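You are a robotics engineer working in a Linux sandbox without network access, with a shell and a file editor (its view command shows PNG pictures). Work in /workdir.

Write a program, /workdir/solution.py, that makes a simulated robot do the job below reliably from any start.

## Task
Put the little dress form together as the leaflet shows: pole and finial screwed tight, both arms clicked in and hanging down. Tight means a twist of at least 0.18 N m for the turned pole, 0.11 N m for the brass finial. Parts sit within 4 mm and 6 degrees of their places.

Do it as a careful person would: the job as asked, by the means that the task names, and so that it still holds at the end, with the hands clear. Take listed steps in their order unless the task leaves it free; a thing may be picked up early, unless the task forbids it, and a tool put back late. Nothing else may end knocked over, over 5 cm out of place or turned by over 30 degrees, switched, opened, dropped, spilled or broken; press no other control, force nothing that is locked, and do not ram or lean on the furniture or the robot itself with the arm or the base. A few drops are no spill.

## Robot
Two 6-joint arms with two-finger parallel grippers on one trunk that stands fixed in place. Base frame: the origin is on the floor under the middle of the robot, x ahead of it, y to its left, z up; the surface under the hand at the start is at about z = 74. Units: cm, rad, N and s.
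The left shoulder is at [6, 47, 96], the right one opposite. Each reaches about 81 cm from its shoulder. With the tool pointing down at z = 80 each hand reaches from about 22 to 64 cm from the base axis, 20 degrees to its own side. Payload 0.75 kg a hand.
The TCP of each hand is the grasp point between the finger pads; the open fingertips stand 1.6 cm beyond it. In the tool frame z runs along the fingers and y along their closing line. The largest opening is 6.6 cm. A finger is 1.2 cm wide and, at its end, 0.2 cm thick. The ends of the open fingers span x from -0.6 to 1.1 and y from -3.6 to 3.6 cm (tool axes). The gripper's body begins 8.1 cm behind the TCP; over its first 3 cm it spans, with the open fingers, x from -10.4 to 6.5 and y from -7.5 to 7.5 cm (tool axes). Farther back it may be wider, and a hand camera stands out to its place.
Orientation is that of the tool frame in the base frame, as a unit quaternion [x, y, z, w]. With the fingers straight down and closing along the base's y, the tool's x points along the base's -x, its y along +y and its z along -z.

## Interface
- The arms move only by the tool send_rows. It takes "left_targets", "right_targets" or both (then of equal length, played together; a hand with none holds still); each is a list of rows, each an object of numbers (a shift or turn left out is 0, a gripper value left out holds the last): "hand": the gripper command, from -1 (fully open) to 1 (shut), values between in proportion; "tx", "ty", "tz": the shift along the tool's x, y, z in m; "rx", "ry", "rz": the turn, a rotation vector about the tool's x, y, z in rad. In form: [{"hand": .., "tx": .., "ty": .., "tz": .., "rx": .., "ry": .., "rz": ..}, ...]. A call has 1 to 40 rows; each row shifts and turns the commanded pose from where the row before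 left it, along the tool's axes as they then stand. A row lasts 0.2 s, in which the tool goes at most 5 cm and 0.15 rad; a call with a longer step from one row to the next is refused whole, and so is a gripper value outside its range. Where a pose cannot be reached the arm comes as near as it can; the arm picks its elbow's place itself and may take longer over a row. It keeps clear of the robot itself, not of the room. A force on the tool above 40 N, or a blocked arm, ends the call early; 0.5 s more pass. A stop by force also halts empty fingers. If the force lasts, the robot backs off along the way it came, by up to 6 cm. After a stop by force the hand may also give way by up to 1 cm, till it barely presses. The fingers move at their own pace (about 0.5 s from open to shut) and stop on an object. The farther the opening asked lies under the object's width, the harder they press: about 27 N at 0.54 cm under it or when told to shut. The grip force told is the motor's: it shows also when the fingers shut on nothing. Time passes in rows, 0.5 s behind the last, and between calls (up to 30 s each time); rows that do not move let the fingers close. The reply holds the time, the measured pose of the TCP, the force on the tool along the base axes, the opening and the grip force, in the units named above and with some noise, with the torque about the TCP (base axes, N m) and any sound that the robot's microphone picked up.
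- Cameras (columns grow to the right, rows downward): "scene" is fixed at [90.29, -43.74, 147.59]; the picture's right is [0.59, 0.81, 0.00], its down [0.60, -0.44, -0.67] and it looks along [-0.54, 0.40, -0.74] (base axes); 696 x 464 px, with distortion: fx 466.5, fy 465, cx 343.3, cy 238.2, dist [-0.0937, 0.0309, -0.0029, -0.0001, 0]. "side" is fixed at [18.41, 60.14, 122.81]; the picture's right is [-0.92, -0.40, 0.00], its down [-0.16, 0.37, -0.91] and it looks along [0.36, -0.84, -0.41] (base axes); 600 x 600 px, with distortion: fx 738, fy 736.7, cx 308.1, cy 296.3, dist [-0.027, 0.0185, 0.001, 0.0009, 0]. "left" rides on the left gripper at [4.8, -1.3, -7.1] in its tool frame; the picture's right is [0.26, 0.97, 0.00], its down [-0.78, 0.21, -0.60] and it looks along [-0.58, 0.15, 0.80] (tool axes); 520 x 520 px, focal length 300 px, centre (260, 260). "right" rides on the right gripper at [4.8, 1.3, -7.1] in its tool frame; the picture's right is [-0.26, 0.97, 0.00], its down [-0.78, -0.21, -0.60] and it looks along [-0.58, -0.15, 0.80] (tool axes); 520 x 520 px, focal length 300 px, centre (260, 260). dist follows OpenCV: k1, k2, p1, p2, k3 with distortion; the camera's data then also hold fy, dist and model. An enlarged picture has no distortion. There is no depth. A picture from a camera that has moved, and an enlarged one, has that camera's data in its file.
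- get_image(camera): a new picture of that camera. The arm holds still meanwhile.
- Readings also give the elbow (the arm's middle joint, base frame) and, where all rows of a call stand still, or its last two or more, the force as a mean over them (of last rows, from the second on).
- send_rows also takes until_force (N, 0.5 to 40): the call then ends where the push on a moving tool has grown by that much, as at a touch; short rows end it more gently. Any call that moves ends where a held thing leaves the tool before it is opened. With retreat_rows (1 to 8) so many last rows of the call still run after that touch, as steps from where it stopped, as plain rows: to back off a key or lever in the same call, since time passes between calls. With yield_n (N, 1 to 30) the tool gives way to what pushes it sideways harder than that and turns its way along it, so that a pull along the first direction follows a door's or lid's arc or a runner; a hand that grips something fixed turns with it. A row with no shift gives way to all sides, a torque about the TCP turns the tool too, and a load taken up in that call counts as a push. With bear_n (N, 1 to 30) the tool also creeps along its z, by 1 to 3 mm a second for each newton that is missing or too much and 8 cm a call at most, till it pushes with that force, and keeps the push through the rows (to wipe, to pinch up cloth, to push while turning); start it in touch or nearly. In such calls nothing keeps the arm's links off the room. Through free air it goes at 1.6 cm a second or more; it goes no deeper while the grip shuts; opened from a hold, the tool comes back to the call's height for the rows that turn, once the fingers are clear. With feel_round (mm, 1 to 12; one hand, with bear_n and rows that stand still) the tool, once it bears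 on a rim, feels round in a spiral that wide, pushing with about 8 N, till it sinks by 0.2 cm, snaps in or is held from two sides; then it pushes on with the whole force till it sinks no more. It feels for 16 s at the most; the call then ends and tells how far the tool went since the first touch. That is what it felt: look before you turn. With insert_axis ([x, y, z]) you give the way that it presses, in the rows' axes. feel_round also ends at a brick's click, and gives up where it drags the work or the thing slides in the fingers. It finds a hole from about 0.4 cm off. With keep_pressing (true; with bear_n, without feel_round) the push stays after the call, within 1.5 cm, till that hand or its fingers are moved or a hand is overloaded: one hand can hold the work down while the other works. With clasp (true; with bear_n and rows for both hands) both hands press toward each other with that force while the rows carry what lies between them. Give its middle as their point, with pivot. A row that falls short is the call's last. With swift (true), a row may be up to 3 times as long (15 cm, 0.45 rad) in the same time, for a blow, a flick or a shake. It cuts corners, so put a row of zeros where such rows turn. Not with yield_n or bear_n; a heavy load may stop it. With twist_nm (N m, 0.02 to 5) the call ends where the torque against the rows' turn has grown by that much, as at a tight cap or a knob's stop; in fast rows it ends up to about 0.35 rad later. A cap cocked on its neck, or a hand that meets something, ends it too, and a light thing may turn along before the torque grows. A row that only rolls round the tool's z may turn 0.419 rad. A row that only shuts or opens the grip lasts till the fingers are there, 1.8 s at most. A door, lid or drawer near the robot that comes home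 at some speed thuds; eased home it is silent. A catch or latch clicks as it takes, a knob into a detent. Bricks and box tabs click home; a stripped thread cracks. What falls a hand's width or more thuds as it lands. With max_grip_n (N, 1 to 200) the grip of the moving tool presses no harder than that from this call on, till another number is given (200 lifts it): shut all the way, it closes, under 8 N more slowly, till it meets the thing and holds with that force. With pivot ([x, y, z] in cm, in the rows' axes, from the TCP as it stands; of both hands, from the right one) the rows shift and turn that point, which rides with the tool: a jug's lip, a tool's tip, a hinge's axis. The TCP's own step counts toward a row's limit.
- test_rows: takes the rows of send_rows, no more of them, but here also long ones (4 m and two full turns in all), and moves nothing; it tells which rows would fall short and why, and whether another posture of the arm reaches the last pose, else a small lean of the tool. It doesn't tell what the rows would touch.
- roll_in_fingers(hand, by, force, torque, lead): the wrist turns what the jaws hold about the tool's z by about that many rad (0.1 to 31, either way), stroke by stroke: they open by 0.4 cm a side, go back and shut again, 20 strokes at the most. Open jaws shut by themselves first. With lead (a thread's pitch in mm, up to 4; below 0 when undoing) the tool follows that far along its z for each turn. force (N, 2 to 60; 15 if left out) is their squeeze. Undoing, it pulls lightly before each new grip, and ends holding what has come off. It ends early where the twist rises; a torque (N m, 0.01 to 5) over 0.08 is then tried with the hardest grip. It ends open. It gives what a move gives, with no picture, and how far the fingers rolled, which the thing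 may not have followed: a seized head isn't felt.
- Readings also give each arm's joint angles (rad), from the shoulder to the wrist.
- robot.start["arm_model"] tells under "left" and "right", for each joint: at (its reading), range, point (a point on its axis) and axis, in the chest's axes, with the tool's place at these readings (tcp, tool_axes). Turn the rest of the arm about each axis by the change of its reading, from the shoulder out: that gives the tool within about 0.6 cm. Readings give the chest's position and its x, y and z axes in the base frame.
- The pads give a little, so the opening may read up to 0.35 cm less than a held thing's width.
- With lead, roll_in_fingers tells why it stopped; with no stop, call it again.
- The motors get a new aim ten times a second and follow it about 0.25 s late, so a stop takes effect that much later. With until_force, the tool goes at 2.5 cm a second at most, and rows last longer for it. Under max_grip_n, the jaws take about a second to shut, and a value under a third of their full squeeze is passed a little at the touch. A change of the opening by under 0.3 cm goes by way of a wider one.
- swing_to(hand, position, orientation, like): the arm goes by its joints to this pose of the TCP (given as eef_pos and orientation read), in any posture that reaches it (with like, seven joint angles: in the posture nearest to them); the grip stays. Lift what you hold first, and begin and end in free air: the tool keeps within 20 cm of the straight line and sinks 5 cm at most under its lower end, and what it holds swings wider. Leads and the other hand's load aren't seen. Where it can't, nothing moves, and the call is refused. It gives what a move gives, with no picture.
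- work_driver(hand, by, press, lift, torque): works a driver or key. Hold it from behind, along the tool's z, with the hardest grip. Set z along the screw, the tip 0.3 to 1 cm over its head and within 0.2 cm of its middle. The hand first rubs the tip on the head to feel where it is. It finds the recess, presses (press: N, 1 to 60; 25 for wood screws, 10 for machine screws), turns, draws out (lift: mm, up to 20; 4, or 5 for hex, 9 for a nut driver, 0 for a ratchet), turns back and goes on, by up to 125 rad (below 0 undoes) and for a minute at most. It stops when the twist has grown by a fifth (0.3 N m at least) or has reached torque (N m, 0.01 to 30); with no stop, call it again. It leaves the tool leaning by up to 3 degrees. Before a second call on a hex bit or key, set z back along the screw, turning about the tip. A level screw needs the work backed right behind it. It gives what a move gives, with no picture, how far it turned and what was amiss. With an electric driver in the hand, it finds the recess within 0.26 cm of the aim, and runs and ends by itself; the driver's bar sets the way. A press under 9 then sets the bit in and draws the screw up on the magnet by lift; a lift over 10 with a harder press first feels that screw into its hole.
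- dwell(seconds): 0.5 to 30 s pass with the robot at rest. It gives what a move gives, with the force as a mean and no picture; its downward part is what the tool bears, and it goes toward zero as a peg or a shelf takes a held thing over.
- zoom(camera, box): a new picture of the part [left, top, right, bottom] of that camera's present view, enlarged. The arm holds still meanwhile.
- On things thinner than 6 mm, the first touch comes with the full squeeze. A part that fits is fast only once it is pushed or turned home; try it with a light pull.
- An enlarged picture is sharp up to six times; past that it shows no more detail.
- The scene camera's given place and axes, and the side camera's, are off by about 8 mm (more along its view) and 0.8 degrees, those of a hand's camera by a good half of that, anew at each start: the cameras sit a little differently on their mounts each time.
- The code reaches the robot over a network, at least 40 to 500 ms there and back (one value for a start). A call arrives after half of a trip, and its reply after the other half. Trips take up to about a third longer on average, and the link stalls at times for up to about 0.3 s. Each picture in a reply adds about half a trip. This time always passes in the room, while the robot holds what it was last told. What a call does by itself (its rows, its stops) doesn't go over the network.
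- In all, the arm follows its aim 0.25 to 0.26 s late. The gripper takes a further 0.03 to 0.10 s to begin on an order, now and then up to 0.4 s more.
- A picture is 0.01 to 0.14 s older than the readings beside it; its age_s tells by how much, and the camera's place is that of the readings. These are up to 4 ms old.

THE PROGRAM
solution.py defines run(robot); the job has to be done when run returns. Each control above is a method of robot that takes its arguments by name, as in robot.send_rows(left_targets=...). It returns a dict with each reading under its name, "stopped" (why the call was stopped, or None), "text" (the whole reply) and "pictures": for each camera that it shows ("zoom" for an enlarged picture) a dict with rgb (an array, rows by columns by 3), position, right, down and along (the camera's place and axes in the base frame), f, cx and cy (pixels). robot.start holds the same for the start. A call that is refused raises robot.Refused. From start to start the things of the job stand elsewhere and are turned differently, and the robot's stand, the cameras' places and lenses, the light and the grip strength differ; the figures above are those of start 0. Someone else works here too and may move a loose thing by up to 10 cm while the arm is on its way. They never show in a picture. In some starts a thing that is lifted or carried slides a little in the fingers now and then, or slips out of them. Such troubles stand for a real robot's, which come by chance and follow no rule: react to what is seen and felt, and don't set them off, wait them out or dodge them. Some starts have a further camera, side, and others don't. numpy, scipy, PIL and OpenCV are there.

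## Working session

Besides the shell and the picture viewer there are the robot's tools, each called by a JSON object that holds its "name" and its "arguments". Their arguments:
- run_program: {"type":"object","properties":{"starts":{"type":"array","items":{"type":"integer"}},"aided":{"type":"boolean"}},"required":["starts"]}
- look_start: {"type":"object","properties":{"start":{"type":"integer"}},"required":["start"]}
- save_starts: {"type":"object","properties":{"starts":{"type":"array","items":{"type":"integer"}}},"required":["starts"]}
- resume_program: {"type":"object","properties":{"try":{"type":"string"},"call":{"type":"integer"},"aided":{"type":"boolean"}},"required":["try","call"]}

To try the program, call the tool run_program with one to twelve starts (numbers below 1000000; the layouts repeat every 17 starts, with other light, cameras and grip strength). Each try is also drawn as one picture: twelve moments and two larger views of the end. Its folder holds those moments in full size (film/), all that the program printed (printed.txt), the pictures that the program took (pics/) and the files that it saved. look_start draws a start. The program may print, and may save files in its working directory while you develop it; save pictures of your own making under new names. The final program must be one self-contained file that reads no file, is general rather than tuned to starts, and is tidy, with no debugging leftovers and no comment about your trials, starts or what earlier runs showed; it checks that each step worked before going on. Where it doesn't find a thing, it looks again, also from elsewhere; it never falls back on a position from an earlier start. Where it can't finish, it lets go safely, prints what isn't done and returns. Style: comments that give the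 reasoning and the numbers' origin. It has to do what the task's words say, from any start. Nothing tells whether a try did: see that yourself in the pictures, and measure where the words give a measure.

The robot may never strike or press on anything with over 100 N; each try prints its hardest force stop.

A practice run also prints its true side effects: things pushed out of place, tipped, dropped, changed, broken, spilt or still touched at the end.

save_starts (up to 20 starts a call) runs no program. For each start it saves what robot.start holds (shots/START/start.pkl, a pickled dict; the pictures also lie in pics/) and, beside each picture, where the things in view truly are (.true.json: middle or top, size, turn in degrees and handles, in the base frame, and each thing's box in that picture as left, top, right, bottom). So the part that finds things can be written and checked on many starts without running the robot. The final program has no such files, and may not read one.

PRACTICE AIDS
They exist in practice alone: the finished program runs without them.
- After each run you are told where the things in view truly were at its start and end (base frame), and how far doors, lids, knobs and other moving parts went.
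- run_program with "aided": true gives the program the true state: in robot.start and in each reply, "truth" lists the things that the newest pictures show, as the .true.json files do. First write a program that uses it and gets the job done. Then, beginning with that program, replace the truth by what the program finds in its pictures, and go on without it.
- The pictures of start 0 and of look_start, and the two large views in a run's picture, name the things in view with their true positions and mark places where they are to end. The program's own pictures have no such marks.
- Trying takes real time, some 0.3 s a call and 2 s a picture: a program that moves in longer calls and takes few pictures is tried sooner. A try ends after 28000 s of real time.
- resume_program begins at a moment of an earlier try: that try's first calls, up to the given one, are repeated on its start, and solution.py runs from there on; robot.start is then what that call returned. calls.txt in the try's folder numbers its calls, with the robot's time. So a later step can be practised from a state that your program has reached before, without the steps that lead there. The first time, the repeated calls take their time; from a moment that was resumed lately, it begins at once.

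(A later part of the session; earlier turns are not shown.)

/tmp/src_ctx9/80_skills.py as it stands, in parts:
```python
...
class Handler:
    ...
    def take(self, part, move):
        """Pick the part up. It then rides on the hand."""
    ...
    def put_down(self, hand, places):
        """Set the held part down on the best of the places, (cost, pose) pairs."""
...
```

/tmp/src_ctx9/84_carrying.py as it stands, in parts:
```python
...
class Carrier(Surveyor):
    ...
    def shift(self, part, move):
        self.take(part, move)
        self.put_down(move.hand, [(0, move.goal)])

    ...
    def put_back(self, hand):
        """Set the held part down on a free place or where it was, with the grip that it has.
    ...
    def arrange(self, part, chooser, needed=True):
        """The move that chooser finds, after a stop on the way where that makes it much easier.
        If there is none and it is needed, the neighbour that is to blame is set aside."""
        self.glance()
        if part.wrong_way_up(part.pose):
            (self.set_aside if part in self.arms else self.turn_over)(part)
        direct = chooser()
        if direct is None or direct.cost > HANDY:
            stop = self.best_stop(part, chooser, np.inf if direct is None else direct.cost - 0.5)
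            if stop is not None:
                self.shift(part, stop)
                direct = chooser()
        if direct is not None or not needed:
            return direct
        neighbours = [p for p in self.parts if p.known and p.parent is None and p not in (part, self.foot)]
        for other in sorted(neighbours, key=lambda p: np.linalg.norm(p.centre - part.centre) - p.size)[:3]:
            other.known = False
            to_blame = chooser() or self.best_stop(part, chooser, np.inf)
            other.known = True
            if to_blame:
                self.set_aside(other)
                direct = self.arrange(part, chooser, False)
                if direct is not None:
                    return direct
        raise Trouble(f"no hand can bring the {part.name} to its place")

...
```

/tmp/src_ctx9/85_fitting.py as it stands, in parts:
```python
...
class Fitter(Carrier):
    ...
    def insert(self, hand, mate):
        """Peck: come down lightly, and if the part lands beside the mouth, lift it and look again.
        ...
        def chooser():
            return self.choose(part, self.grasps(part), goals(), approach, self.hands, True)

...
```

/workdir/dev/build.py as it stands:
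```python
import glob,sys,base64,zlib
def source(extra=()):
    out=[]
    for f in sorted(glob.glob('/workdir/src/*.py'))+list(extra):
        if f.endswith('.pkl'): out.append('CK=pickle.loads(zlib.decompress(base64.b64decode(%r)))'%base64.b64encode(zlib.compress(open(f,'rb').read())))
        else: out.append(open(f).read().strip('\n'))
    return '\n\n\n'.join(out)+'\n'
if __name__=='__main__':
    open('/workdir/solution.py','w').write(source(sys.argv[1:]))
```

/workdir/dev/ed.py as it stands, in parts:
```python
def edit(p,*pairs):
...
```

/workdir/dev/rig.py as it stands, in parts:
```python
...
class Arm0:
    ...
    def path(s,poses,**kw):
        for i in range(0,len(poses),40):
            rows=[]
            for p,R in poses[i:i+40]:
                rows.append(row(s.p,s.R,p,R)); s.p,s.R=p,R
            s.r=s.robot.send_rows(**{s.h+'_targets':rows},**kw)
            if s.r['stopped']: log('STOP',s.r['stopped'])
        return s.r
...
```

```bash
cd /workdir; dev/lg 045_start112 380 440 130 | grep -vE " feed |_scene|_side" | cut -c1-130; echo; dev/lg 045_start119 55 72 130 | grep -vE "_scene|_side"| cut -c1-130; echo; dev/lg 045_start115 108 120 130 | grep -vE "_scene|_side"| cut -c1-130; grep -hE "TEXT" runs/045_*/log.txt | grep -vE "torque grew|heard: snap|held thing left" | cut -c1-250
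```

```text
380 >> arrange padded arm   right cost 1.8 pitch 89 -> [ 36.   9. 100.] cpu 0.3
382 >> arrange linen torso  left cost 0.1 pitch 10 -> [35. 15. 84.] cpu 0.7
382 >> take linen torso left cost 0.1 pitch 10 -> [35. 15. 84.]
383  l follow22 38.51 37.55 99.69 F -2 0 -0.5 q [-0.26 -0.19  2.   -0.05  1.14  0.07]
384 v384_left f706 SPIN -0.2, torso 0.94/3/1.0
385  l follow5 39.00 37.21 99.82 F -2 1 -0.8
386  l grip1 39.00 37.31 99.81 F -1 1 -2.2 gap 4.9 0.1
387  l follow8 39.71 37.01 96.29 F 1 1 -0.1
388 v388_left f580 torso 0.90/1/0.8
393  l grip1 39.89 36.96 94.17 F -1 0 4.1 gap 2.63 27.8
394  l follow8 39.74 37.00 96.75 F 2 0 -1.9
395 v395_left f442 torso 0.92/1/0.8 d[ 0.12 -0.   -0.03]
396 TEXT send_rows stopped in row 10 (left hand): the held thing left the tool; the commanded pose is now the measured one [('stop
396  l follow28 41.50 30.21 102.14 F 4 -2 0.3 q [-0.44 -0.02  1.72 -0.01  1.26 -0.01]
396 PRINT Step 5, the torso: the left arm was stopped: stopped in row 10 (left hand): the held thing left the tool; the commanded 
396 >> recover
396 >> free_hand left
398  l relax1 41.43 30.19 102.13 F 4 -2 0.7
399  l grip1 41.37 30.15 102.12 F 4 -2 0.9 gap 1.59 0.1
399 >> free_hand right
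401  r relax1 27.82 5.95 92.61 F 1 2 1.8
402  r grip1 27.82 5.95 92.61 F 1 1 -0.2 gap 6.54 0.0
402 >> look_round
403  l follow12 33.78 39.01 110.38 F 0 1 1.5 q [-0.28 -0.47  1.91 -0.02  1.34  0.03]
405  r follow43 33.67 -39.20 110.44 F -2 -1 -0.5 q [ 0.28 -0.46  1.92  0.02  1.35 -0.01]
408  l follow13 29.94 27.06 103.30 F -1 -0 -1.0 q [-0.63 -0.24  1.93 -0.14  1.35  0.18]
408 >> aim left      True cpu 0.1
409 v409_left f300 foot 1.00/1/0.6, dish 0.88/2/0.8, collar 0.81/0/0.8, pole 0.88/0/0.6, finial 0.81/0/1.0, arm 0.78/0/0.5
409 >> find linen torso  True cpu 11.2
409 == STEP 5 5, the torso t 717.7 real 1391 cpu 104
411 >> arrange padded arm   right cost 0.9 pitch 89 -> [ 32.  10. 100.] cpu 0.3
413 >> arrange padded arm   right cost 1.8 pitch 89 -> [ 36.   9. 100.] cpu 0.3
415 >> arrange linen torso  left cost 0.1 pitch 10 -> [35. 15. 84.] cpu 0.7
415 >> take linen torso left cost 0.1 pitch 10 -> [35. 15. 84.]
416  l follow12 39.42 37.46 99.97 F -0 -0 -1.1 q [-0.26 -0.16  1.96 -0.04  1.15  0.09]
417 v417_left f733 SPIN -0.2, torso 0.92/3/0.9
418  l grip1 39.45 37.49 99.99 F -0 -1 -0.8 gap 4.9 0.1
419  l follow8 40.00 37.69 96.01 F -0 0 -0.7
420 v420_left f559 torso 0.93/0/0.9
425  l grip1 40.35 37.45 94.26 F 1 -0 3.4 gap 2.62 28.1
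426  l follow8 40.10 37.51 96.80 F -1 2 -2.7
427 v427_left f446 torso 0.91/0/0.8
428  l follow28 35.05 14.21 111.15 F 2 -3 -0.1 q [-0.87  0.14  1.22  0.02  1.59 -0.14]
429 v429_left f480 torso 0.90/1/0.8, cap 0.85/0/0.9, arm 0.72/1/0.4
430  r follow36 28.25 6.65 94.69 F -0 -2 -0.5 q [ 1.24  0.41  1.56 -0.41  0.52  0.67]
430 >> aim right    True cpu 0.2
431 v431_right f300 foot 1.00/0/0.3, dish 0.87/1/0.8, pole 0.90/2/0.7, collar 0.91/1/0.9, torso 0.95/1/0.7 d[0.03 0.04 0.12]
431 >> insert left 
432  l follow5 34.81 14.62 110.91 F 1 -1 -1.9
434 v434_right f353 pole 0.91/1/0.5, collar 0.88/0/0.9, torso 0.93/0/0.7
435 v435_left f470 torso 0.91/3/0.8 d[ 0.04 -0.   -0.09], cap 0.90/0/1.0, arm 0.64/1/0.4

55 v055_right f491 foot 0.95/2/0.8, arm 0.87/2/0.5, arm 0.93/3/0.7
56  r feed 41.95 -10.93 79.26 F -1 -0 2.5
57  r feed 42.15 -11.33 78.58 F -2 -1 1.7
58  r feed 42.43 -11.20 78.46 F 0 0 1.5
59  r feed 42.47 -11.25 78.19 F 1 2 2.9
60  r grip1 42.42 -11.35 78.18 F -3 -2 3.7 gap 0.51 33.1
61  r follow7 42.04 -11.73 79.53 F 1 0 -8.1
62  r follow6 42.63 -11.19 82.21 F 1 2 -2.1
63 TEXT send_rows stopped in row 1 (right hand): the held thing left the tool; the commanded pose is now the measured one [('stopp
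63  r follow6 42.68 -11.16 82.23 F 0 1 -0.3
63 PRINT Step 1, the iron foot: the right arm was stopped: stopped in row 1 (right hand): the held thing left the tool; the comman
63 >> recover
63 >> free_hand right
65  r relax1 42.68 -11.17 82.23 F -0 0 0.4
66  r grip1 42.65 -11.15 82.21 F 1 0 0.4 gap 1.6 0.1
66 >> free_hand left
68  l relax1 33.40 38.86 110.54 F -0 -0 0.5
69  l grip1 33.40 38.86 110.54 F 0 0 -0.8 gap 6.59 0.1
69 >> look_round
70  r follow27 33.65 -38.16 111.11 F -1 -0 -0.1 q [ 0.29 -0.46  1.91  0.01  1.35 -0.  ]

108  l grip1 40.25 27.08 80.74 F 3 -2 -0.2 gap 6.59 0.0
109  l follow8 40.25 27.08 77.88 F 1 -0 -0.4
110 v110_left f862 dish 0.99/1/1.0
111  l feed 40.30 27.09 77.08 F -0 -0 1.0
112  l feed 40.28 27.09 76.52 F -1 0 1.5
113  l feed 40.21 27.14 76.04 F -2 0 1.9
114  l feed 40.27 27.10 75.87 F 0 0 1.3
115  l grip1 40.26 27.10 75.86 F -0 0 4.8 gap 5.48 28.7
116 TEXT send_rows stopped in row 8 (left hand): the held thing left the tool; the commanded pose is now the measured one [('stopp
116  l follow8 40.27 27.09 78.65 F 0 1 -0.4
116 PRINT Step 2, the pin dish: the left arm was stopped: stopped in row 8 (left hand): the held thing left the tool; the commande
116 >> recover
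116 >> free_hand left
118  l relax1 40.27 27.09 78.65 F 0 0 -0.6
119  l grip1 40.34 27.05 78.65 F 2 -1 -0.5 gap 1.59 0.0
119 >> free_hand right
```

```bash
cd /workdir; cat > /tmp/e2.py <<'E'
import sys; sys.path.insert(0,'dev')
from ed import edit
edit('src/84_carrying.py',
('''            if stop is not None:
                self.shift(part, stop)
                direct = chooser()
''','''            if stop is not None:
                self.take(part, stop)
                try:
                    self.put_down(stop.hand, [(0, stop.goal)])
                except NoWay:  # it has come to lie in the fingers a little otherwise than planned
                    self.put_back(stop.hand)
                direct = chooser()
'''))
E
python3 /tmp/e2.py; cat dev/drops.py dev/mkdrops.py; cat src/82_survey.py src/40_belief.py
```

```text
_send2=Hand.send
def dropping(s,rows,**k):
    D=G.get('drops',{});names=[f.name for f in traceback.extract_stack()]
    if s.held is not None and s.held.name.split()[-1] in D and len(rows)>12 and 'go' in names and ('put_down' not in names or s.held.name=='iron foot'):
        n=int(D.pop(s.held.name.split()[-1])*(len(rows)-6))
        log('DROP',s.held.name,'row',n,'of',len(rows))
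        r=_send2(s,rows[:n]+[dict(rows[n],hand=max(1-2*(s.gap+1.2)/OPEN,-1)),rows[n+1],{},{},{}]+[{'hand':1.0},{},{}],**k)
        return dict(r,stopped='the held thing left the tool (test)')
    return _send2(s,rows,**k)
Hand.send=dropping
_main=main
def main(robot):
    if robot.start.get('t',1)==0:
        globals().pop('CK',None)
        key=min(DROPS,key=lambda p:np.linalg.norm(np.subtract(p,robot.start['left_eef_pos'])))
        G['drops']=dict(DROPS[key]) if np.linalg.norm(np.subtract(key,robot.start['left_eef_pos']))<.05 else {};log('DROPS',G['drops'])
    _main(robot)
import pickle,sys
D=eval(sys.argv[1])
open('/tmp/dropcfg.py','w').write('DROPS=%r\n'%{tuple(pickle.load(open('/workdir/shots/%d/start.pkl'%k,'rb'))['left_eef_pos']):v for k,v in D.items()})
# ---------------------------------------------------------------------------------------------
# Surveying: finding the parts, and learning the arms' errors from the same pictures
# ---------------------------------------------------------------------------------------------
LAID_OUT = grid(BENCH[0] + [5, 12], BENCH[1] - [7, 12], 4)  # where a fixed camera is zoomed to


class Surveyor(Handler):
    def view_from(self, hand, target, distance, swing=0.0, elevation=65, roll=0.0):
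        """A wide view of the table round target, from the hand's own side; a list of one or none."""
        target, other = np.r_[target[:2], TABLE_Z + 1], self.room.other(hand)
        if not other.shut:
            self.park(other)
        dislike = from_about(heading(hand.shoulder - target) + swing, elevation * DEG)
        low = [part for part in self.parts if part is not self.torso or np.linalg.norm(part.pose[:3, 3] - target) < 7]
        if hand.shut or not self.sight.aim(hand, target, distance, dislike, (roll,), low):
            return []
        return [self.sight.scan(hand.camera)]

    def wide_views(self):
        """Views of the whole bench, each from another place."""
        for hand in self.hands:
            if not hand.shut:
                self.park(hand)
        for camera in self.sight.fixed:
            yield self.sight.scan(camera, LAID_OUT)
        for x, swing, elevation, distance in ((41, 0, 65, 40), (50, 0.8, 50, 32), (34, -0.8, 75, 30)):
            for hand in self.hands:
                for y in np.sign(hand.shoulder[1]) * np.array([17, -10]):
                    yield from self.view_from(hand, (x, y), distance, swing, elevation)

    def calibration_views(self, hand):
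        """Rolled both ways and from three sides: that tells the joints' offsets apart."""
        middle = np.mean([p.centre for p in self.parts if p.known and not p.stuffed], 0)
        middle[1] += 4 * np.sign(hand.shoulder[1])
        for view in ((26, 0, 65, 1.3), (24, 0.7, 40), (24, -0.7, 40), (26, 0, 65, -1.3), (28, 0, 25)):
            yield from self.view_from(hand, middle, *view)

    def back_on_seat(self, part, searches):
        """Whether the views show a lost part on its seat after all. It is then taken to be there."""
        mates = [self.socket(1), self.socket(-1)] if part in self.arms else [self.mates.get(part)]
        for mate in mates if part.upset else ():
            if mate and mate.base.known and mate.base in self.stack():
                seat = mate.base.pose @ shifted(mate.seat, mate.out * mate.loose / 2)
                if not any(p in self.arms and p.known and np.linalg.norm(p.pose[:3, 3] - seat[:3, 3]) < 1 for p in self.parts):
                    for search in searches:
                        search.refresh()
                    evidence, support, tint, _ = self.sight.judge(part, seat, searches)
                    if evidence > 0.8 and support > 0.72 and tint > 0.3:
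                        part.put(mate.base, seat, [0.15, 0.15, 0.3, 0.05, 0.02, 0.02])
                        part.known = True
                        return True
        return False

    def gather(self, parts, searches, views, least=0):
        """Take views till these parts are found."""
        while True:
            for part in parts if len(searches) >= least else ():
                if not (part.known or self.back_on_seat(part, searches) or self.sight.find(part, searches[::-1])):
                    if part.upset and len(searches) >= 6:
                        self.sight.find_propped(part, searches[::-1][:10])
            missing = [part.name for part in parts if not part.known]
            if not missing:
                return
            search = next(views, None)
            if search is None:
                raise Trouble(f"the {missing[0]} is nowhere to be seen")
            searches.append(search)

    def anchored(self, views):
        """Views are tied to each other by the parts that nothing else resembles."""
        for search in views:
            for part in (self.foot, self.dish, self.pole):
                if not part.known and self.sight.find(part, [search], 0.7):
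                    self.belief.loosen(part.slot, [3, 3, 0, 0, 0, 0])
                    fit = Fit(search.view, part.solids, part.pose, FOUND_PRIOR, search.robot_screens())
                    self.sight.take_in(search.view, part, fit)
                    search.seen[part] = True
            if any(search.seen.values()):
                yield search

    def survey(self):
        for hand in self.hands:
            higher = self.room.raised(hand, hand.joints, TABLE_Z + 32 - hand.pose[2, 3])
            if hand.pose[2, 3] < TABLE_Z + 30 and higher is not None:
                hand.travel([higher])
        searches, views = [], self.anchored(self.wide_views())
        standing = sorted((p for p in self.parts if p not in self.arms), key=lambda p: -p.girth)
        self.gather(standing, searches, views, len(self.sight.fixed) + 4)
        close = [search for hand in self.hands[::-1] for search in self.calibration_views(hand)]
        # The padded arms stand out little from the table, so they wait for all these views.
        searches[:0] = close
        self.gather(self.arms, searches, views)
        for arm in self.arms:
            self.check_side(arm)
        self.room.map_table(searches)

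    def check_side(self, part):
        """Look down on a part from close by: that shows on which side a padded arm has its peg,
        and which way up a flat part lies."""
        hand = min(self.hands, key=lambda h: (h.shut, np.linalg.norm(h.shoulder - part.centre)))
        for search in self.view_from(hand, part.pose[:3, 3], 20, 0, 80 if part in self.arms else 60):
            if self.sight.find(part, [search], 0.7, sweep=False):
                self.sight.measure(search.view, part)

    def glance(self):
        """Look round if the fixed cameras miss a loose part in its place."""
        seen = [self.sight.measure_all(self.sight.snap(camera, LAID_OUT, 2)) for camera in self.sight.fixed]
        if any(p.parent is None and {verdicts.get(p) for verdicts in seen} - {None} == {False} for p in self.parts):
            self.look_round()

    def look_round(self):
        """See that the loose parts are still in their places, and search for those that are not."""
        loose = sorted((p for p in self.parts if p.parent is None), key=lambda p: -p.girth)
        searches, views = [], (search for search in self.wide_views() if any(search.seen.values()))
        for search in views:
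            searches.append(search)
            verdicts = {p: [s.seen.get(p) for s in searches] for p in loose if p.known}
            if len(searches) >= 3 and all(v.count(True) + v.count(False) for v in verdicts.values()):
                break
        for part in loose:
            if part.known and not any(search.seen.get(part) for search in searches):
                part.lose()
        lost = [part for part in loose if not part.known]
        self.gather(lost, searches, itertools.chain(views, self.wide_views()))
        for part in lost:
            if part.parent is None and len(part.twins(part.pose)) > 1 and not part.heavy:
                self.check_side(part)
# ---------------------------------------------------------------------------------------------
# Belief: one Kalman filter over the arms' errors, the cameras' mounts and the parts' poses
# ---------------------------------------------------------------------------------------------
class Belief:
    """Holds the joint covariance. Each node keeps its own estimate and takes corrections."""

    def __init__(self):
        self.covariance, self.nodes = np.zeros((0, 0)), []

    def add(self, node, sd):
        node.belief, node.slot = self, len(self.covariance) + np.arange(len(sd))
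        self.covariance = np.pad(self.covariance, (0, len(sd)))
        self.nodes.append(node)
        self.forget(node.slot, sd)

    def forget(self, slot, sd):
        self.covariance[slot], self.covariance[:, slot] = 0, 0
        self.loosen(slot, sd)

    def loosen(self, slot, sd):
        self.covariance[slot, slot] += np.square(sd)

    def save(self):
        return self.covariance.copy(), [dict(vars(node)) for node in self.nodes]

    def restore(self, saved):
        self.covariance = saved[0].copy()
        for node, state in zip(self.nodes, saved[1]):
            vars(node).update(state)

    def blank(self):
        return np.zeros((6, len(self.covariance)))

    def spread(self, H):
        return H @ self.covariance @ H.T

    def update(self, H, information, evidence):
        """Take in a measurement of H @ state, given in information form (may be singular)."""
        PH = self.covariance @ H.T
        gain = PH @ np.linalg.inv(np.eye(len(H)) + information @ H @ PH)
        self.covariance -= gain @ information @ PH.T
        self.covariance = (self.covariance + self.covariance.T) / 2
        change = gain @ evidence
        for node in self.nodes:
            node.correct(change[node.slot])


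class Linkage:
    """Where an arm's tool truly is. The readings are off by joint offsets (the task's 2 to 6
    degrees) and by the place of the arm's base; a small wandering error covers the rest."""
    SD = np.r_[0.03, 0.02, 0.02, 0.05, 0.04, 0.04, [0.5] * 3, 0.007, 0.007, 1e-4]
    WANDER_SD = np.r_[[0.07] * 3, [0.003] * 3]

    def __init__(self, belief, side):
        self.shoulder, self.joints = SHOULDER[side], np.zeros(6)
        self.errors = np.zeros(18)  # joint offsets, twist of the base, wandering twist of the tool
        belief.add(self, np.r_[self.SD, self.WANDER_SD])

    def correct(self, change):
        self.errors = self.errors + change

    def base(self):
        return nudged(frame(self.shoulder), self.errors[6:12]) @ frame(-self.shoulder)

    def tool(self, q):
        T = self.base() @ chain(self.shoulder, q + self.errors[:6])[0]
        return frame(T[..., :3, 3] + self.errors[12:15], turn(self.errors[15:]) @ T[..., :3, :3])

    def postures(self, T):
        """The joint readings at which the tool truly is at T."""
        T = inverse(self.base()) @ nudged(T, -self.errors[12:])
        return [q - self.errors[:6] for q in solve_arm(self.shoulder, T)]

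    @property
    def pose(self):
        return self.tool(self.joints)

    def sensitivity(self, point):
        H = self.belief.blank()
        H[:, self.slot] = np.hstack([jacobian(self.shoulder, self.joints + self.errors[:6], point),
                                     screws(np.eye(3), self.shoulder, point),
                                     screws(np.eye(3), self.pose[:3, 3], point)])
        return H

    def moved_to(self, q):
        """The wandering error fades with the way that the joints have gone."""
        keep = np.exp(-np.abs(q - self.joints).sum() / 0.8)
        self.joints, slot = q, self.slot[12:]
        self.errors[12:] *= keep
        self.belief.covariance[slot] *= keep
        self.belief.covariance[:, slot] *= keep
        self.belief.loosen(slot, self.WANDER_SD * np.sqrt(1 - keep ** 2))


class Body:
    """A camera or a part. It rides on a parent (an arm or a part), or stands in the room."""

    def __init__(self, belief, parent, local, sd):
        self.parent, self.local = parent, local
        belief.add(self, sd)

    def correct(self, change):
        self.local = nudged(self.local, change)

    @property
    def pose(self):
        return self.local if self.parent is None else self.parent.pose @ self.local

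    def sensitivity(self, point):
        H = self.belief.blank() if self.parent is None else self.parent.sensitivity(point)
        axes = np.eye(3) if self.parent is None else self.parent.pose[:3, :3]
        H[:, self.slot] = screws(axes, self.pose[:3, 3], point)
        return H

    def put(self, parent, pose, sd):
        """Start afresh at this pose in the room, from now on riding on parent."""
        self.parent, self.local = parent, pose if parent is None else inverse(parent.pose) @ pose
        self.belief.forget(self.slot, sd)
```

```bash
cd /workdir; python3 dev/mkdrops.py "{35:dict(dish=.6,finial=.7),37:dict(pole=.6,cap=.8),40:dict(collar=.6,torso=.5),41:dict(arm=.3,foot=.5),44:dict(torso=.8),46:dict(arm=.7,pole=.3),47:dict(dish=.9,cap=.4,finial=.3),48:dict(torso=.3,collar=.9)}"; python3 dev/build.py dev/harness.py /tmp/dropcfg.py dev/drops.py; python3 -m py_compile solution.py
```

```text
(no output)
```

{"name": "run_program", "arguments": {"starts": [35,37,40,41,44,46,47,48], "aided": true}}

```text
start 35: the program ran to its end; ended at 1282 s after 720 calls; force stops 0; side effects: none; picture: runs/046_start35/film.png
truly, at the start (base frame, cm): iron foot middle [40.9, 10.0, 76.0], turned -91.0 degrees; pin dish middle [41.6, -3.6, 74.7], turned -158.0 degrees; brass collar middle [60.4, -17.9, 74.7], turned -62.0 degrees; linen torso middle [32.4, -19.4, 85.0], turned -102.0 degrees; neck cap middle [54.2, -1.0, 74.5], turned -90.0 degrees; padded arm middle [48.5, -24.2, 74.9], turned -17.0 degrees; padded arm middle [46.9, -13.2, 74.9], turned -175.0 degrees; turned pole middle [50.8, 6.1, 80.3], turned -72.0 degrees; brass finial middle [37.5, -28.6, 75.8], turned 99.0 degrees; full bobbin middle [50.5, 19.7, 74.6],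 turned -90.0 degrees; full bobbin middle [50.5, 25.0, 74.6], turned -90.0 degrees; cotton reel middle [56.5, 19.7, 76.2], turned -90.0 degrees
truly, at the end (base frame, cm): iron foot middle [34.5, 13.9, 76.0], turned -104.0 degrees; pin dish middle [34.4, 13.9, 76.9], turned -149.0 degrees; brass collar middle [34.5, 14.0, 83.7], turned -92.0 degrees; linen torso middle [34.5, 14.0, 95.3], turned 46.0 degrees; neck cap middle [34.5, 13.9, 104.9], turned 64.0 degrees; padded arm middle [38.6, 18.3, 93.5], turned 136.0 degrees; padded arm middle [30.3, 9.8, 93.5], turned -44.0 degrees; turned pole middle [34.5, 13.9, 82.9], turned -96.0 degrees; brass finial middle [34.5, 14.0, 107.2], turned 132.0 degrees; full bobbin middle [50.5, 40.9, 74.6], turned -90.0 degrees; full bobbin middle [50.5, 35.6, 74.6], turned -90.0 degrees; full bobbin middle [50.5, 30.3, 74.6], turned -90.0 degrees; cotton reel middle [56.5, 40.9, 76.2], turned -90.0 degrees; cotton reel middle [56.5, 35.6, 76.2], turned -90.0 degrees; satin ribbon reel middle [52.0, -54.2, 77.1], turned 155.0 degrees; full bobbin middle [50.5, 25.0, 74.6], turned -90.0 degrees
Step 2, the pin dish: the left arm was stopped: the held thing left the tool (test).
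Step 7, the finial, screwed tight: the left arm was stopped: the held thing left the tool (test).
The dress form is together.

start 37: the program ran to its end; ended at 1457 s after 860 calls; force stops 0; side effects: none; picture: runs/046_start37/film.png
truly, at the start (base frame, cm): iron foot middle [38.4, 17.1, 76.0], turned 107.0 degrees; pin dish middle [31.9, -0.9, 74.7], turned 126.0 degrees; brass collar middle [39.4, -3.9, 74.7], turned 83.0 degrees; linen torso middle [29.4, -18.7, 85.0], turned -91.0 degrees; neck cap middle [52.0, 1.5, 74.5], turned 96.0 degrees; padded arm middle [44.6, -19.6, 74.9], turned -2.0 degrees; padded arm middle [49.3, -12.1, 74.9], turned -174.0 degrees; turned pole middle [58.4, -0.7, 80.3], turned -78.0 degrees; brass finial middle [61.7, -19.9, 75.8], turned 77.0 degrees; full bobbin middle [50.5, 24.7, 74.6], turned -90.0 degrees; full bobbin middle [50.5, 30.0, 74.6], turned -90.0 degrees; cotton reel middle [56.5, 24.7, 76.2], turned -90.0 degrees; cotton reel middle [56.5, 30.0, 76.2], turned -90.0 degrees; full bobbin middle [50.5, 35.3, 74.6], turned -90.0 degrees; cotton reel middle [56.5, 35.3, 76.2], turned -90.0 degrees; full bobbin middle [50.5, 40.6, 74.6], turned -90.0 degrees
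truly, at the end (base frame, cm): iron foot middle [34.9, 14.0, 76.0], turned 78.0 degrees; pin dish middle [34.9, 14.0, 76.9], turned 128.0 degrees; brass collar middle [34.9, 14.0, 83.7], turned 98.0 degrees; linen torso middle [34.9, 14.0, 95.3], turned 44.0 degrees; neck cap middle [34.9, 14.0, 104.9], turned 49.0 degrees; padded arm middle [39.2, 18.2, 93.5], turned 134.0 degrees; padded arm middle [30.6, 10.0, 93.5], turned -46.0 degrees; turned pole middle [34.9, 14.0, 82.9], turned -7.0 degrees; brass finial middle [34.9, 14.0, 107.2], turned -82.0 degrees; full bobbin middle [50.5, 40.6, 74.6], turned -90.0 degrees; full bobbin middle [50.5, 35.3, 74.6], turned -90.0 degrees; satin ribbon reel middle [52.0, -49.2, 77.1], turned 155.0 degrees; full bobbin middle [50.5, 45.9, 74.6], turned -90.0 degrees; full bobbin middle [50.5, 30.0, 74.6], turned -90.0 degrees; cotton reel middle [56.5, 40.6, 76.2], turned -90.0 degrees; cotton reel middle [56.5, 35.3, 76.2], turned -90.0 degrees
Step 3, the pole, screwed tight: the right arm was stopped: the held thing left the tool (test).
Step 6, the neck cap: the left arm was stopped: the held thing left the tool (test).
The dress form is together.

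start 40: the program ran to its end; ended at 3108 s after 789 calls; force stops 0; side effects: df arm right on the floor; df torso is still touched; picture: runs/046_start40/film.png
truly, at the start (base frame, cm): iron foot middle [42.4, 3.8, 76.0], turned -92.0 degrees; pin dish middle [48.9, 19.3, 74.7], turned -108.0 degrees; brass collar middle [44.9, -20.1, 74.7], turned 2.0 degrees; linen torso middle [35.0, -9.7, 84.9], turned -95.0 degrees; neck cap middle [36.6, 14.5, 74.5], turned -73.0 degrees; padded arm middle [50.3, -11.9, 74.9], turned 3.0 degrees; padded arm middle [49.1, -6.1, 74.9], turned -180.0 degrees; turned pole middle [55.3, 5.5, 80.3], turned -65.0 degrees; brass finial middle [61.3, 15.3, 75.8], turned -29.0 degrees; full bobbin middle [50.5, 29.7, 74.6], turned -90.0 degrees; cotton reel middle [56.5, 29.7, 76.2], turned -90.0 degrees; full bobbin middle [50.5, 35.0, 74.6], turned -90.0 degrees; cotton reel middle [56.5, 35.0, 76.2], turned -90.0 degrees; full bobbin middle [50.5, 40.3, 74.6], turned -90.0 degrees; cotton reel middle [56.5, 40.3, 76.2], turned -90.0 degrees; full bobbin middle [50.5, 45.6, 74.6], turned -90.0 degrees
truly, at the end (base frame, cm): iron foot middle [34.9, 13.8, 76.0], turned -96.0 degrees; pin dish middle [34.9, 13.9, 76.9], turned -129.0 degrees; brass collar middle [34.9, 13.8, 83.7], turned 53.0 degrees; linen torso middle [25.7, -11.5, 77.5], turned -53.0 degrees; neck cap middle [42.4, 26.8, 74.5], turned -58.0 degrees; padded arm middle [40.9, -11.2, 74.9], turned -117.0 degrees; padded arm middle [-16.7, 23.6, 1.4], turned -54.0 degrees; turned pole middle [34.9, 13.8, 82.9], turned -103.0 degrees; brass finial middle [61.3, 15.3, 75.8], turned -29.0 degrees; satin ribbon reel middle [52.0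, -44.2, 77.1], turned 155.0 degrees; full bobbin middle [50.5, 40.3, 74.6], turned -90.0 degrees; full bobbin middle [50.5, 35.0, 74.6], turned -90.0 degrees; satin ribbon reel middle [52.0, -48.6, 77.1], turned 155.0 degrees; full bobbin middle [50.5, 45.6, 74.6], turned -90.0 degrees; full bobbin middle [50.5, 29.7, 74.6], turned -90.0 degrees; cotton reel middle [56.5, 40.3, 76.2], turned -90.0 degrees
Step 4, the collar: the left arm was stopped: the held thing left the tool (test).
Step 5, the torso: the left arm was stopped: the held thing left the tool (test).
Step 5, the torso: the padded arm is nowhere to be seen.
Step 5, the torso: the padded arm is nowhere to be seen.
Step 5, the torso: the padded arm is nowhere to be seen.
Step 5, the torso: the padded arm lies another way round.
Not done: 5, the torso; 6, the neck cap; 7, the finial, screwed tight; 8, the first padded arm; 8, the second padded arm; a last look

start 41: the program ran to its end; ended at 1491 s after 851 calls; force stops 0; side effects: none; picture: runs/046_start41/film.png
truly, at the start (base frame, cm): iron foot middle [45.5, -6.8, 76.0], turned -88.0 degrees; pin dish middle [38.5, 6.9, 74.7], turned -9.0 degrees; brass collar middle [30.4, 6.7, 74.7], turned -91.0 degrees; linen torso middle [31.0, -24.0, 85.0], turned -104.0 degrees; neck cap middle [29.4, -11.2, 74.5], turned 77.0 degrees; padded arm middle [49.4, -27.7, 74.9], turned -3.0 degrees; padded arm middle [47.2, -17.5, 74.9], turned -176.0 degrees; turned pole middle [49.6, 7.3, 80.3], turned -58.0 degrees; brass finial middle [62.6, -6.8, 75.8], turned 6.0 degrees; full bobbin middle [50.5, 19.7, 74.6], turned -90.0 degrees; full bobbin middle [50.5, 25.0, 74.6], turned -90.0 degrees; cotton reel middle [56.5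, 19.7, 76.2], turned -90.0 degrees; cotton reel middle [56.5, 25.0, 76.2], turned -90.0 degrees; full bobbin middle [50.5, 30.3, 74.6], turned -90.0 degrees; cotton reel middle [56.5, 30.3, 76.2], turned -90.0 degrees; full bobbin middle [50.5, 35.6, 74.6], turned -90.0 degrees
truly, at the end (base frame, cm): iron foot middle [38.4, 17.3, 76.0], turned -126.0 degrees; pin dish middle [38.3, 17.3, 76.9], turned -120.0 degrees; brass collar middle [38.4, 17.3, 83.7], turned -65.0 degrees; linen torso middle [38.4, 17.4, 95.3], turned 29.0 degrees; neck cap middle [38.4, 17.3, 104.9], turned -104.0 degrees; padded arm middle [43.5, 20.3, 93.5], turned 119.0 degrees; padded arm middle [33.1, 14.6, 93.5], turned -61.0 degrees; turned pole middle [38.4, 17.3, 82.9], turned 174.0 degrees; brass finial middle [38.4, 17.3, 107.2], turned -73.0 degrees; full bobbin middle [50.5, 40.9, 74.6], turned -90.0 degrees; full bobbin middle [50.5, 35.6, 74.6], turned -90.0 degrees; full bobbin middle [50.5, 30.3, 74.6], turned -90.0 degrees; satin ribbon reel middle [52.0, -54.2, 77.1], turned 155.0 degrees; cotton reel middle [56.5, 40.9, 76.2], turned -90.0 degrees; cotton reel middle [56.5, 35.6, 76.2], turned -90.0 degrees; full bobbin middle [50.5, 25.0, 74.6], turned -90.0 degrees
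Step 1, the iron foot: the left arm was stopped: the held thing left the tool (test).
Step 3, the pole, screwed tight: the fingers are 2.0 cm apart on the turned pole.
Step 8, the first padded arm: the right arm was stopped: the held thing left the tool (test).
The dress form is together.

start 44: the program ran to its end; ended at 1286 s after 729 calls; force stops 0; side effects: sb reel green tipped; sb reel green was pushed out of place; picture: runs/046_start44/film.png
truly, at the start (base frame, cm): iron foot middle [44.0, 2.9, 76.0], turned -97.0 degrees; pin dish middle [45.0, 26.5, 74.7], turned -89.0 degrees; brass collar middle [33.4, -9.2, 74.7], turned 143.0 degrees; linen torso middle [38.1, 17.1, 84.9], turned 98.0 degrees; neck cap middle [29.4, 2.4, 74.5], turned -48.0 degrees; padded arm middle [43.8, -16.4, 74.9], turned 3.0 degrees; padded arm middle [48.7, -9.1, 74.9], turned 173.0 degrees; turned pole middle [53.0, 14.7, 80.3], turned -106.0 degrees; brass finial middle [53.7, 0.4, 75.8], turned 29.0 degrees; full bobbin middle [50.5, 29.7, 74.6], turned -90.0 degrees; cotton reel middle [56.5, 29.7, 76.2], turned -90.0 degrees; full bobbin middle [50.5, 35.0, 74.6], turned -90.0 degrees; cotton reel middle [56.5, 35.0, 76.2], turned -90.0 degrees; leaflet middle [68.6, 2.1, 87.3], turned -92.0 degrees; full bobbin middle [50.5, 40.3, 74.6], turned -90.0 degrees; cotton reel middle [56.5, 40.3, 76.2], turned -90.0 degrees
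truly, at the end (base frame, cm): iron foot middle [35.0, 14.3, 76.0], turned -113.0 degrees; pin dish middle [35.1, 14.2, 76.9], turned 156.0 degrees; brass collar middle [35.0, 14.3, 83.7], turned -172.0 degrees; linen torso middle [35.0, 14.3, 95.3], turned -30.0 degrees; neck cap middle [35.0, 14.3, 104.9], turned -7.0 degrees; padded arm middle [40.2, 11.4, 93.5], turned 60.0 degrees; padded arm middle [29.9, 17.3, 93.5], turned -120.0 degrees; turned pole middle [35.0, 14.3, 82.9], turned -146.0 degrees; brass finial middle [35.0, 14.3, 107.2], turned -8.0 degrees; satin ribbon reel middle [52.0, -44.2, 77.1], turned 155.0 degrees; satin ribbon reel middle [52.0, -48.6, 77.1], turned 155.0 degrees; full bobbin middle [50.5, 40.3, 74.6], turned -90.0 degrees; full bobbin middle [50.5, 35.0, 74.6], turned -90.0 degrees; full bobbin middle [50.5, 45.6, 74.6], turned -90.0 degrees; full bobbin middle [50.5, 29.7, 74.6], turned -90.0 degrees; satin ribbon reel middle [52.0, -53.0, 77.1], turned 154.0 degrees
Step 5, the torso: the left arm was stopped: the held thing left the tool (test).
The dress form is together.

start 46: the program ran to its end; ended at 3302 s after 1195 calls; force stops 0; side effects: df arm right on the floor; picture: runs/046_start46/film.png
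truly, at the start (base frame, cm): iron foot middle [40.6, 7.5, 76.0], turned -88.0 degrees; pin dish middle [35.9, 24.2, 74.7], turned 142.0 degrees; brass collar middle [30.0, 6.2, 74.7], turned -167.0 degrees; linen torso middle [34.9, -8.9, 85.0], turned -104.0 degrees; neck cap middle [54.8, 5.5, 74.5], turned 180.0 degrees; padded arm middle [56.1, -10.4, 74.9], turned 17.0 degrees; padded arm middle [54.2, -2.0, 74.9], turned -176.0 degrees; turned pole middle [42.1, 16.9, 80.3], turned -93.0 degrees; brass finial middle [51.6, 12.2, 75.8], turned 63.0 degrees; full bobbin middle [50.5, 34.7, 74.6], turned -90.0 degrees; cotton reel middle [56.5, 34.7, 76.2], turned -90.0 degrees; full bobbin middle [50.5, 40.0, 74.6], turned -90.0 degrees; cotton reel middle [56.5, 40.0, 76.2], turned -90.0 degrees; satin ribbon reel middle [52.0, -39.2, 77.1], turned 155.0 degrees; full bobbin middle [50.5, 45.3, 74.6], turned -90.0 degrees; cotton reel middle [56.5, 45.3, 76.2], turned -90.0 degrees
truly, at the end (base frame, cm): iron foot middle [31.5, 11.9, 76.0], turned -167.0 degrees; pin dish middle [31.6, 12.0, 76.9], turned 34.0 degrees; brass collar middle [31.5, 11.9, 83.7], turned 160.0 degrees; linen torso middle [31.5, 11.9, 95.3], turned -119.0 degrees; neck cap middle [31.5, 12.0, 104.9], turned 151.0 degrees; padded arm middle [54.2, -8.1, 74.9], turned -31.0 degrees; padded arm middle [34.5, -7.7, 1.4], turned 17.0 degrees; turned pole middle [31.5, 11.9, 82.9], turned 177.0 degrees; brass finial middle [31.5, 11.9, 107.2], turned -10.0 degrees; satin ribbon reel middle [52.0, -39.2, 77.1], turned 155.0 degrees; satin ribbon reel middle [52.0, -43.6, 77.1], turned 155.0 degrees; satin ribbon reel middle [52.0, -48.0, 77.1], turned 154.0 degrees; full bobbin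 middle [50.5, 40.0, 74.6], turned -90.0 degrees; full bobbin middle [50.5, 34.7, 74.6], turned -90.0 degrees; full bobbin middle [50.5, 45.3, 74.6], turned -90.0 degrees; reel rest middle [52.0, -48.0, 75.0], turned -90.0 degrees
Step 3, the pole, screwed tight: the left arm was stopped: the held thing left the tool (test).
Step 8, the first padded arm: the right arm was stopped: the held thing left the tool (test).
Step 8, the first padded arm: the padded arm lies another way round.
Step 8, the first padded arm: no hand can bring the padded arm to its place.
Step 8, the first padded arm: the padded arm is nowhere to be seen.
Step 8, the first padded arm: the padded arm is nowhere to be seen.
Not done: 8, the first padded arm; 8, the second padded arm; a last look

start 47: the program ran to its end; ended at 491 s after 216 calls; force stops 0; side effects: none; picture: runs/046_start47/film.png
truly, at the start (base frame, cm): iron foot middle [39.5, -5.8, 76.0], turned -110.0 degrees; pin dish middle [31.4, 11.1, 74.7], turned -113.0 degrees; brass collar middle [42.9, 16.0, 74.7], turned 24.0 degrees; linen torso middle [31.8, -21.9, 85.0], turned -113.0 degrees; neck cap middle [51.0, -2.9, 74.5], turned -163.0 degrees; padded arm middle [52.5, -24.0, 74.9], turned -20.0 degrees; padded arm middle [49.1, -16.1, 74.9], turned -180.0 degrees; turned pole middle [52.6, -9.5, 80.3], turned -113.0 degrees; brass finial middle [46.2, 7.8, 75.8], turned 1.0 degrees; full bobbin middle [50.5, 19.7, 74.6], turned -90.0 degrees; full bobbin middle [50.5, 25.0, 74.6], turned -90.0 degrees; cotton reel middle [56.5, 19.7, 76.2], turned -90.0 degrees; cotton reel middle [56.5, 25.0, 76.2], turned -90.0 degrees; full bobbin middle [50.5, 30.3, 74.6], turned -90.0 degrees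; cotton reel middle [56.5, 30.3, 76.2], turned -90.0 degrees; full bobbin middle [50.5, 35.6, 74.6], turned -90.0 degrees
truly, at the end (base frame, cm): iron foot middle [31.8, 12.4, 76.0], turned -80.0 degrees; pin dish middle [36.0, 17.5, 75.1], turned -119.0 degrees; brass collar middle [42.9, 16.0, 74.7], turned 24.0 degrees; linen torso middle [31.8, -21.9, 85.0], turned -113.0 degrees; neck cap middle [51.0, -2.9, 74.5], turned -163.0 degrees; padded arm middle [42.6, -20.2, 74.9], turned -59.0 degrees; padded arm middle [49.1, -16.1, 74.9], turned -180.0 degrees; turned pole middle [52.6, -9.5, 80.3], turned -113.0 degrees; brass finial middle [46.2, 7.8, 75.8], turned 1.0 degrees; full bobbin middle [50.5, 40.9, 74.6], turned -90.0 degrees; full bobbin middle [50.5, 35.6, 74.6], turned -90.0 degrees; full bobbin middle [50.5, 30.3, 74.6], turned -90.0 degrees; satin ribbon reel middle [52.0, -54.2, 77.1], turned 155.0 degrees; cotton reel middle [56.5, 40.9, 76.2], turned -90.0 degrees; cotton reel middle [56.5, 35.6, 76.2], turned -90.0 degrees; full bobbin middle [50.5, 25.0, 74.6], turned -90.0 degrees
Step 2, the pin dish: the left arm was stopped: the held thing left the tool (test).
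Step 2, the pin dish: the pin dish is not where it was.
Step 2, the pin dish: the pin dish is not where it was.
Step 2, the pin dish: the pin dish is not where it was.
Step 2, the pin dish: the pin dish is not where it was.
Not done: 2, the pin dish; 3, the pole, screwed tight; 4, the collar; 5, the torso; 6, the neck cap; 7, the finial, screwed tight; 8, the first padded arm; 8, the second padded arm; a last look

start 48: the program ran to its end; ended at 1715 s after 872 calls; force stops 0; side effects: none; picture: runs/046_start48/film.png
truly, at the start (base frame, cm): iron foot middle [40.7, 7.3, 76.0], turned 83.0 degrees; pin dish middle [48.0, 22.3, 74.7], turned 174.0 degrees; brass collar middle [28.2, -3.9, 74.7], turned 83.0 degrees; linen torso middle [30.7, -17.9, 84.9], turned -100.0 degrees; neck cap middle [28.8, 11.5, 74.5], turned 166.0 degrees; padded arm middle [47.2, -13.1, 74.9], turned 2.0 degrees; padded arm middle [46.2, -4.2, 74.9], turned 179.0 degrees; turned pole middle [56.9, 9.4, 80.3], turned -111.0 degrees; brass finial middle [59.7, -14.3, 75.8], turned -2.0 degrees; full bobbin middle [50.5, 29.7, 74.6], turned -90.0 degrees; cotton reel middle [56.5, 29.7, 76.2], turned -90.0 degrees; full bobbin middle [50.5, 35.0, 74.6], turned -90.0 degrees; cotton reel middle [56.5, 35.0, 76.2], turned -90.0 degrees; satin ribbon reel middle [52.0, -44.2, 77.1], turned 155.0 degrees; full bobbin middle [50.5, 40.3, 74.6], turned -90.0 degrees
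truly, at the end (base frame, cm): iron foot middle [36.9, 15.0, 76.0], turned 73.0 degrees; pin dish middle [36.8, 15.0, 76.9], turned -166.0 degrees; brass collar middle [36.9, 15.0, 83.7], turned 140.0 degrees; linen torso middle [36.9, 14.9, 95.3], turned 105.0 degrees; neck cap middle [36.9, 14.9, 104.9], turned 168.0 degrees; padded arm middle [47.2, -13.5, 74.9], turned 6.0 degrees; padded arm middle [35.3, 20.7, 93.5], turned -165.0 degrees; turned pole middle [36.9, 15.0, 82.9], turned -161.0 degrees; brass finial middle [36.9, 14.9, 107.2], turned -63.0 degrees; satin ribbon reel middle [52.0, -44.2, 77.1], turned 155.0 degrees; satin ribbon reel middle [52.0, -48.6, 77.1], turned 155.0 degrees; full bobbin middle [50.5, 40.3, 74.6], turned -90.0 degrees; full bobbin middle [50.5, 35.0, 74.6], turned -90.0 degrees; full bobbin middle [50.5, 45.6, 74.6], turned -90.0 degrees; full bobbin middle [50.5, 29.7, 74.6], turned -90.0 degrees; satin ribbon reel middle [52.0, -53.0, 77.1], turned 154.0 degrees
Step 4, the collar: the left arm was stopped: the held thing left the tool (test).
Step 5, the torso: the left arm was stopped: the held thing left the tool (test).
Step 8, the second padded arm: the padded arm is not where it was.
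Step 8, the second padded arm: the right arm does not reach there.
Step 8, the second padded arm: the padded arm is not where it was.
Step 8, the second padded arm: the right arm does not reach there.
Step 8, the second padded arm: the right arm does not reach there.
Not done: 8, the second padded arm; a last look
```

```bash
cd /workdir; grep -E "PRINT|DROP|== STEP" runs/046_start48/log.txt | cut -c1-210; n=$(grep "PRINT Step 8" runs/046_start48/log.txt | head -1 | cut -d' ' -f1); dev/lg 046_start48 $((n-14)) $((n+45)) 220 | grep -vE " feed | grip| relax" | sed -E 's/(foot|dish|pole|collar|torso|cap|finial) [0-9./]+( d\[[^]]*\])?,? ?//g' | cut -c1-170
```

```text
0 DROPS {'torso': 0.3, 'collar': 0.9}
0 == STEP 0 finding the parts t 0 real 0 cpu 1
41 == STEP 1 1, the iron foot t 152.0 real 214 cpu 37
105 == STEP 2 2, the pin dish t 243.7 real 329 cpu 44
146 == STEP 3 3, the pole, screwed tight t 291.3 real 398 cpu 48
243 == STEP 4 4, the collar t 442.2 real 594 cpu 53
260 DROP brass collar row 18 of 27
261 PRINT Step 4, the collar: the left arm was stopped: the held thing left the tool (test). ['f', 'put_on', 'mount', 'bring', 'go', 'travel', 'follow']
272 == STEP 4 4, the collar t 491.1 real 651 cpu 57
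325 == STEP 5 5, the torso t 559.7 real 744 cpu 61
348 DROP linen torso row 9 of 37
349 PRINT Step 5, the torso: the left arm was stopped: the held thing left the tool (test). ['f', 'put_torso_on', 'put_on', 'mount', 'bring', 'go', 'travel', 'follow']
383 == STEP 5 5, the torso t 888.4 real 1299 cpu 292
438 == STEP 6 6, the neck cap t 965.1 real 1421 cpu 297
481 == STEP 7 7, the finial, screwed tight t 1041.8 real 1536 cpu 307
649 == STEP 8 8, the first padded arm t 1321.8 real 2057 cpu 326
713 == STEP 9 8, the second padded arm t 1401.7 real 2198 cpu 330
730 PRINT Step 8, the second padded arm: the padded arm is not where it was. ['work', 'f', 'add_arms', 'hang', 'take', 'close_on']
746 == STEP 9 8, the second padded arm t 1472.2 real 2291 cpu 332
763 PRINT Step 8, the second padded arm: the right arm does not reach there. ['hang', 'take', 'close_on', 'settle', 'glide', 'line', 'posture']
779 == STEP 9 8, the second padded arm t 1534.5 real 2369 cpu 335
796 PRINT Step 8, the second padded arm: the padded arm is not where it was. ['work', 'f', 'add_arms', 'hang', 'take', 'close_on']
812 == STEP 9 8, the second padded arm t 1596.5 real 2445 cpu 337
827 PRINT Step 8, the second padded arm: the right arm does not reach there. ['hang', 'take', 'close_on', 'settle', 'glide', 'line', 'posture']
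843 == STEP 9 8, the second padded arm t 1655.8 real 2529 cpu 339
860 PRINT Step 8, the second padded arm: the right arm does not reach there. ['hang', 'take', 'close_on', 'settle', 'glide', 'line', 'posture']
872 PRINT Not done: 8, the second padded arm; a last look ['hang', 'take', 'close_on', 'settle', 'glide', 'line', 'posture']
716  l follow40 36.63 14.87 111.17 F -2 2 -2.2 q [-0.84  0.37  0.89  0.07  1.88 -0.02]
717 v717_left f776 arm 0.90/1/0.5
718  l follow5 36.75 14.65 111.62 F 2 -2 0.9
719  l follow8 36.51 14.83 107.95 F 3 -2 0.9
719 >> present left  
719 >> regrip left brass finial  
721  l roll2 36.42 14.91 107.97 F -1 2 -2.0 Mz 0.08
722 v722_left f596 arm 0.73/8/0.7 d[-0.05  0.2  -0.16], arm 0.93/1/0.6
723  l follow5 36.54 14.76 108.20 F -0 1 -0.3
724  l follow5 36.61 14.76 107.84 F -0 -0 0.4
726  l roll6 36.55 14.79 107.79 F -1 2 -0.7 Mz 0.07
727 v727_left f667 arm 0.97/1/0.4
727 >> take padded arm right cost 1.1 pitch 89 -> [ 38.  10. 100.]
729  r follow68 50.93 -15.50 81.25 F 2 0 0.0 q [ 0.49  0.76  1.28  0.42  0.98 -2.99]
730 v730_right f474 arm 0.60/12/1.0 d[-0.04 -0.26 -0.07]
730 v730_right f474 SPIN 0.2, arm 0.75/2/1.0 d[-0.08 -0.13  0.25]
730 PRINT Step 8, the second padded arm: the padded arm is not where it was. ['work', 'f', 'add_arms', 'hang', 'take', 'close_on']
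730 >> recover
730 >> free_hand left
734  l follow8 36.75 14.64 113.33 F 2 -2 2.1
734 >> free_hand right
738  r follow8 50.81 -17.34 85.46 F 2 1 -1.2
738 >> look_round
740  l follow44 32.70 38.39 110.57 F 1 0 0.6 q [-0.29 -0.46  1.91 -0.01  1.35  0.  ]
742  r follow43 32.97 -39.14 110.92 F -1 -0 -1.1 q [ 0.29 -0.47  1.91  0.01  1.35 -0.01]
743 v743_scene f650 arm 0.55/0/1.0, arm 0.94/0/0.9
744 v744_side f1287 arm 0.90/1/1.0, arm 0.89/0/0.7
745  l follow12 30.26 26.53 103.20 F -1 1 -0.9 q [-0.68 -0.19  1.89 -0.02  1.33  0.1 ]
745 >> aim left      True cpu 0.1
746 v746_left f300 arm 0.95/1/1.0
746 == STEP 9 8, the second padded arm t 1472.2 real 2291 cpu 332
746 >> standing_out padded arm  0.04 aside 0.00 cpu 0.0
747 v747_scene f650 arm 0.93/0/0.9, arm 0.59/0/1.0
748 v748_side f1287 arm 0.89/0/0.9, arm 0.90/0/0.7
748 >> arrange padded arm  right cost 1.1 pitch 89 -> [ 38.  10. 100.] cpu 0.2
748 >> straddle left brass finial
749  l follow23 36.86 14.70 111.32 F -1 2 -2.8 q [-0.84  0.39  0.87  0.07  1.89 -0.02]
750 v750_left f772 arm 0.87/1/0.4
751  l follow5 36.59 14.82 111.55 F -2 3 -3.3
752  l follow8 36.79 14.61 107.84 F 3 -3 0.5
752 >> present left  
752 >> regrip left brass finial  
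754  l roll7 36.76 14.70 107.85 F 1 -0 0.6 Mz 0.04
755 v755_left f591 arm 0.97/1/0.5
756  l follow5 36.60 14.75 108.10 F 3 -4 2.3
757  l follow5 36.55 14.87 108.07 F -3 3 -2.1
759  l roll1 36.54 14.85 108.08 F -1 1 -1.0 Mz 0.07
760 v760_left f687 arm 0.97/0/0.5
760 >> take padded arm right cost 1.1 pitch 89 -> [ 38.  10. 100.]
762  r follow44 51.15 -15.93 80.57 F -2 -1 -0.3 q [ 0.49  0.78  1.27  0.4   0.98 -2.98]
763 v763_right f479 arm 0.62/14/1.0 d[ 0.06 -0.26 -0.08]
763 PRINT Step 8, the second padded arm: the right arm does not reach there. ['hang', 'take', 'close_on', 'settle', 'glide', 'line', 'posture']
763 >> recover
763 >> free_hand left
767  l follow8 36.53 14.76 113.34 F -3 3 -2.8
767 >> free_hand right
771  r follow8 51.03 -17.38 84.82 F 4 2 -0.9
771 >> look_round
773  l follow44 32.71 38.28 110.36 F -1 -1 0.2 q [-0.29 -0.47  1.92 -0.02  1.34  0.01]
775  r follow43 32.91 -39.09 110.97 F -0 1 -0.6 q [ 0.29 -0.48  1.91  0.01  1.35 -0.01]
```

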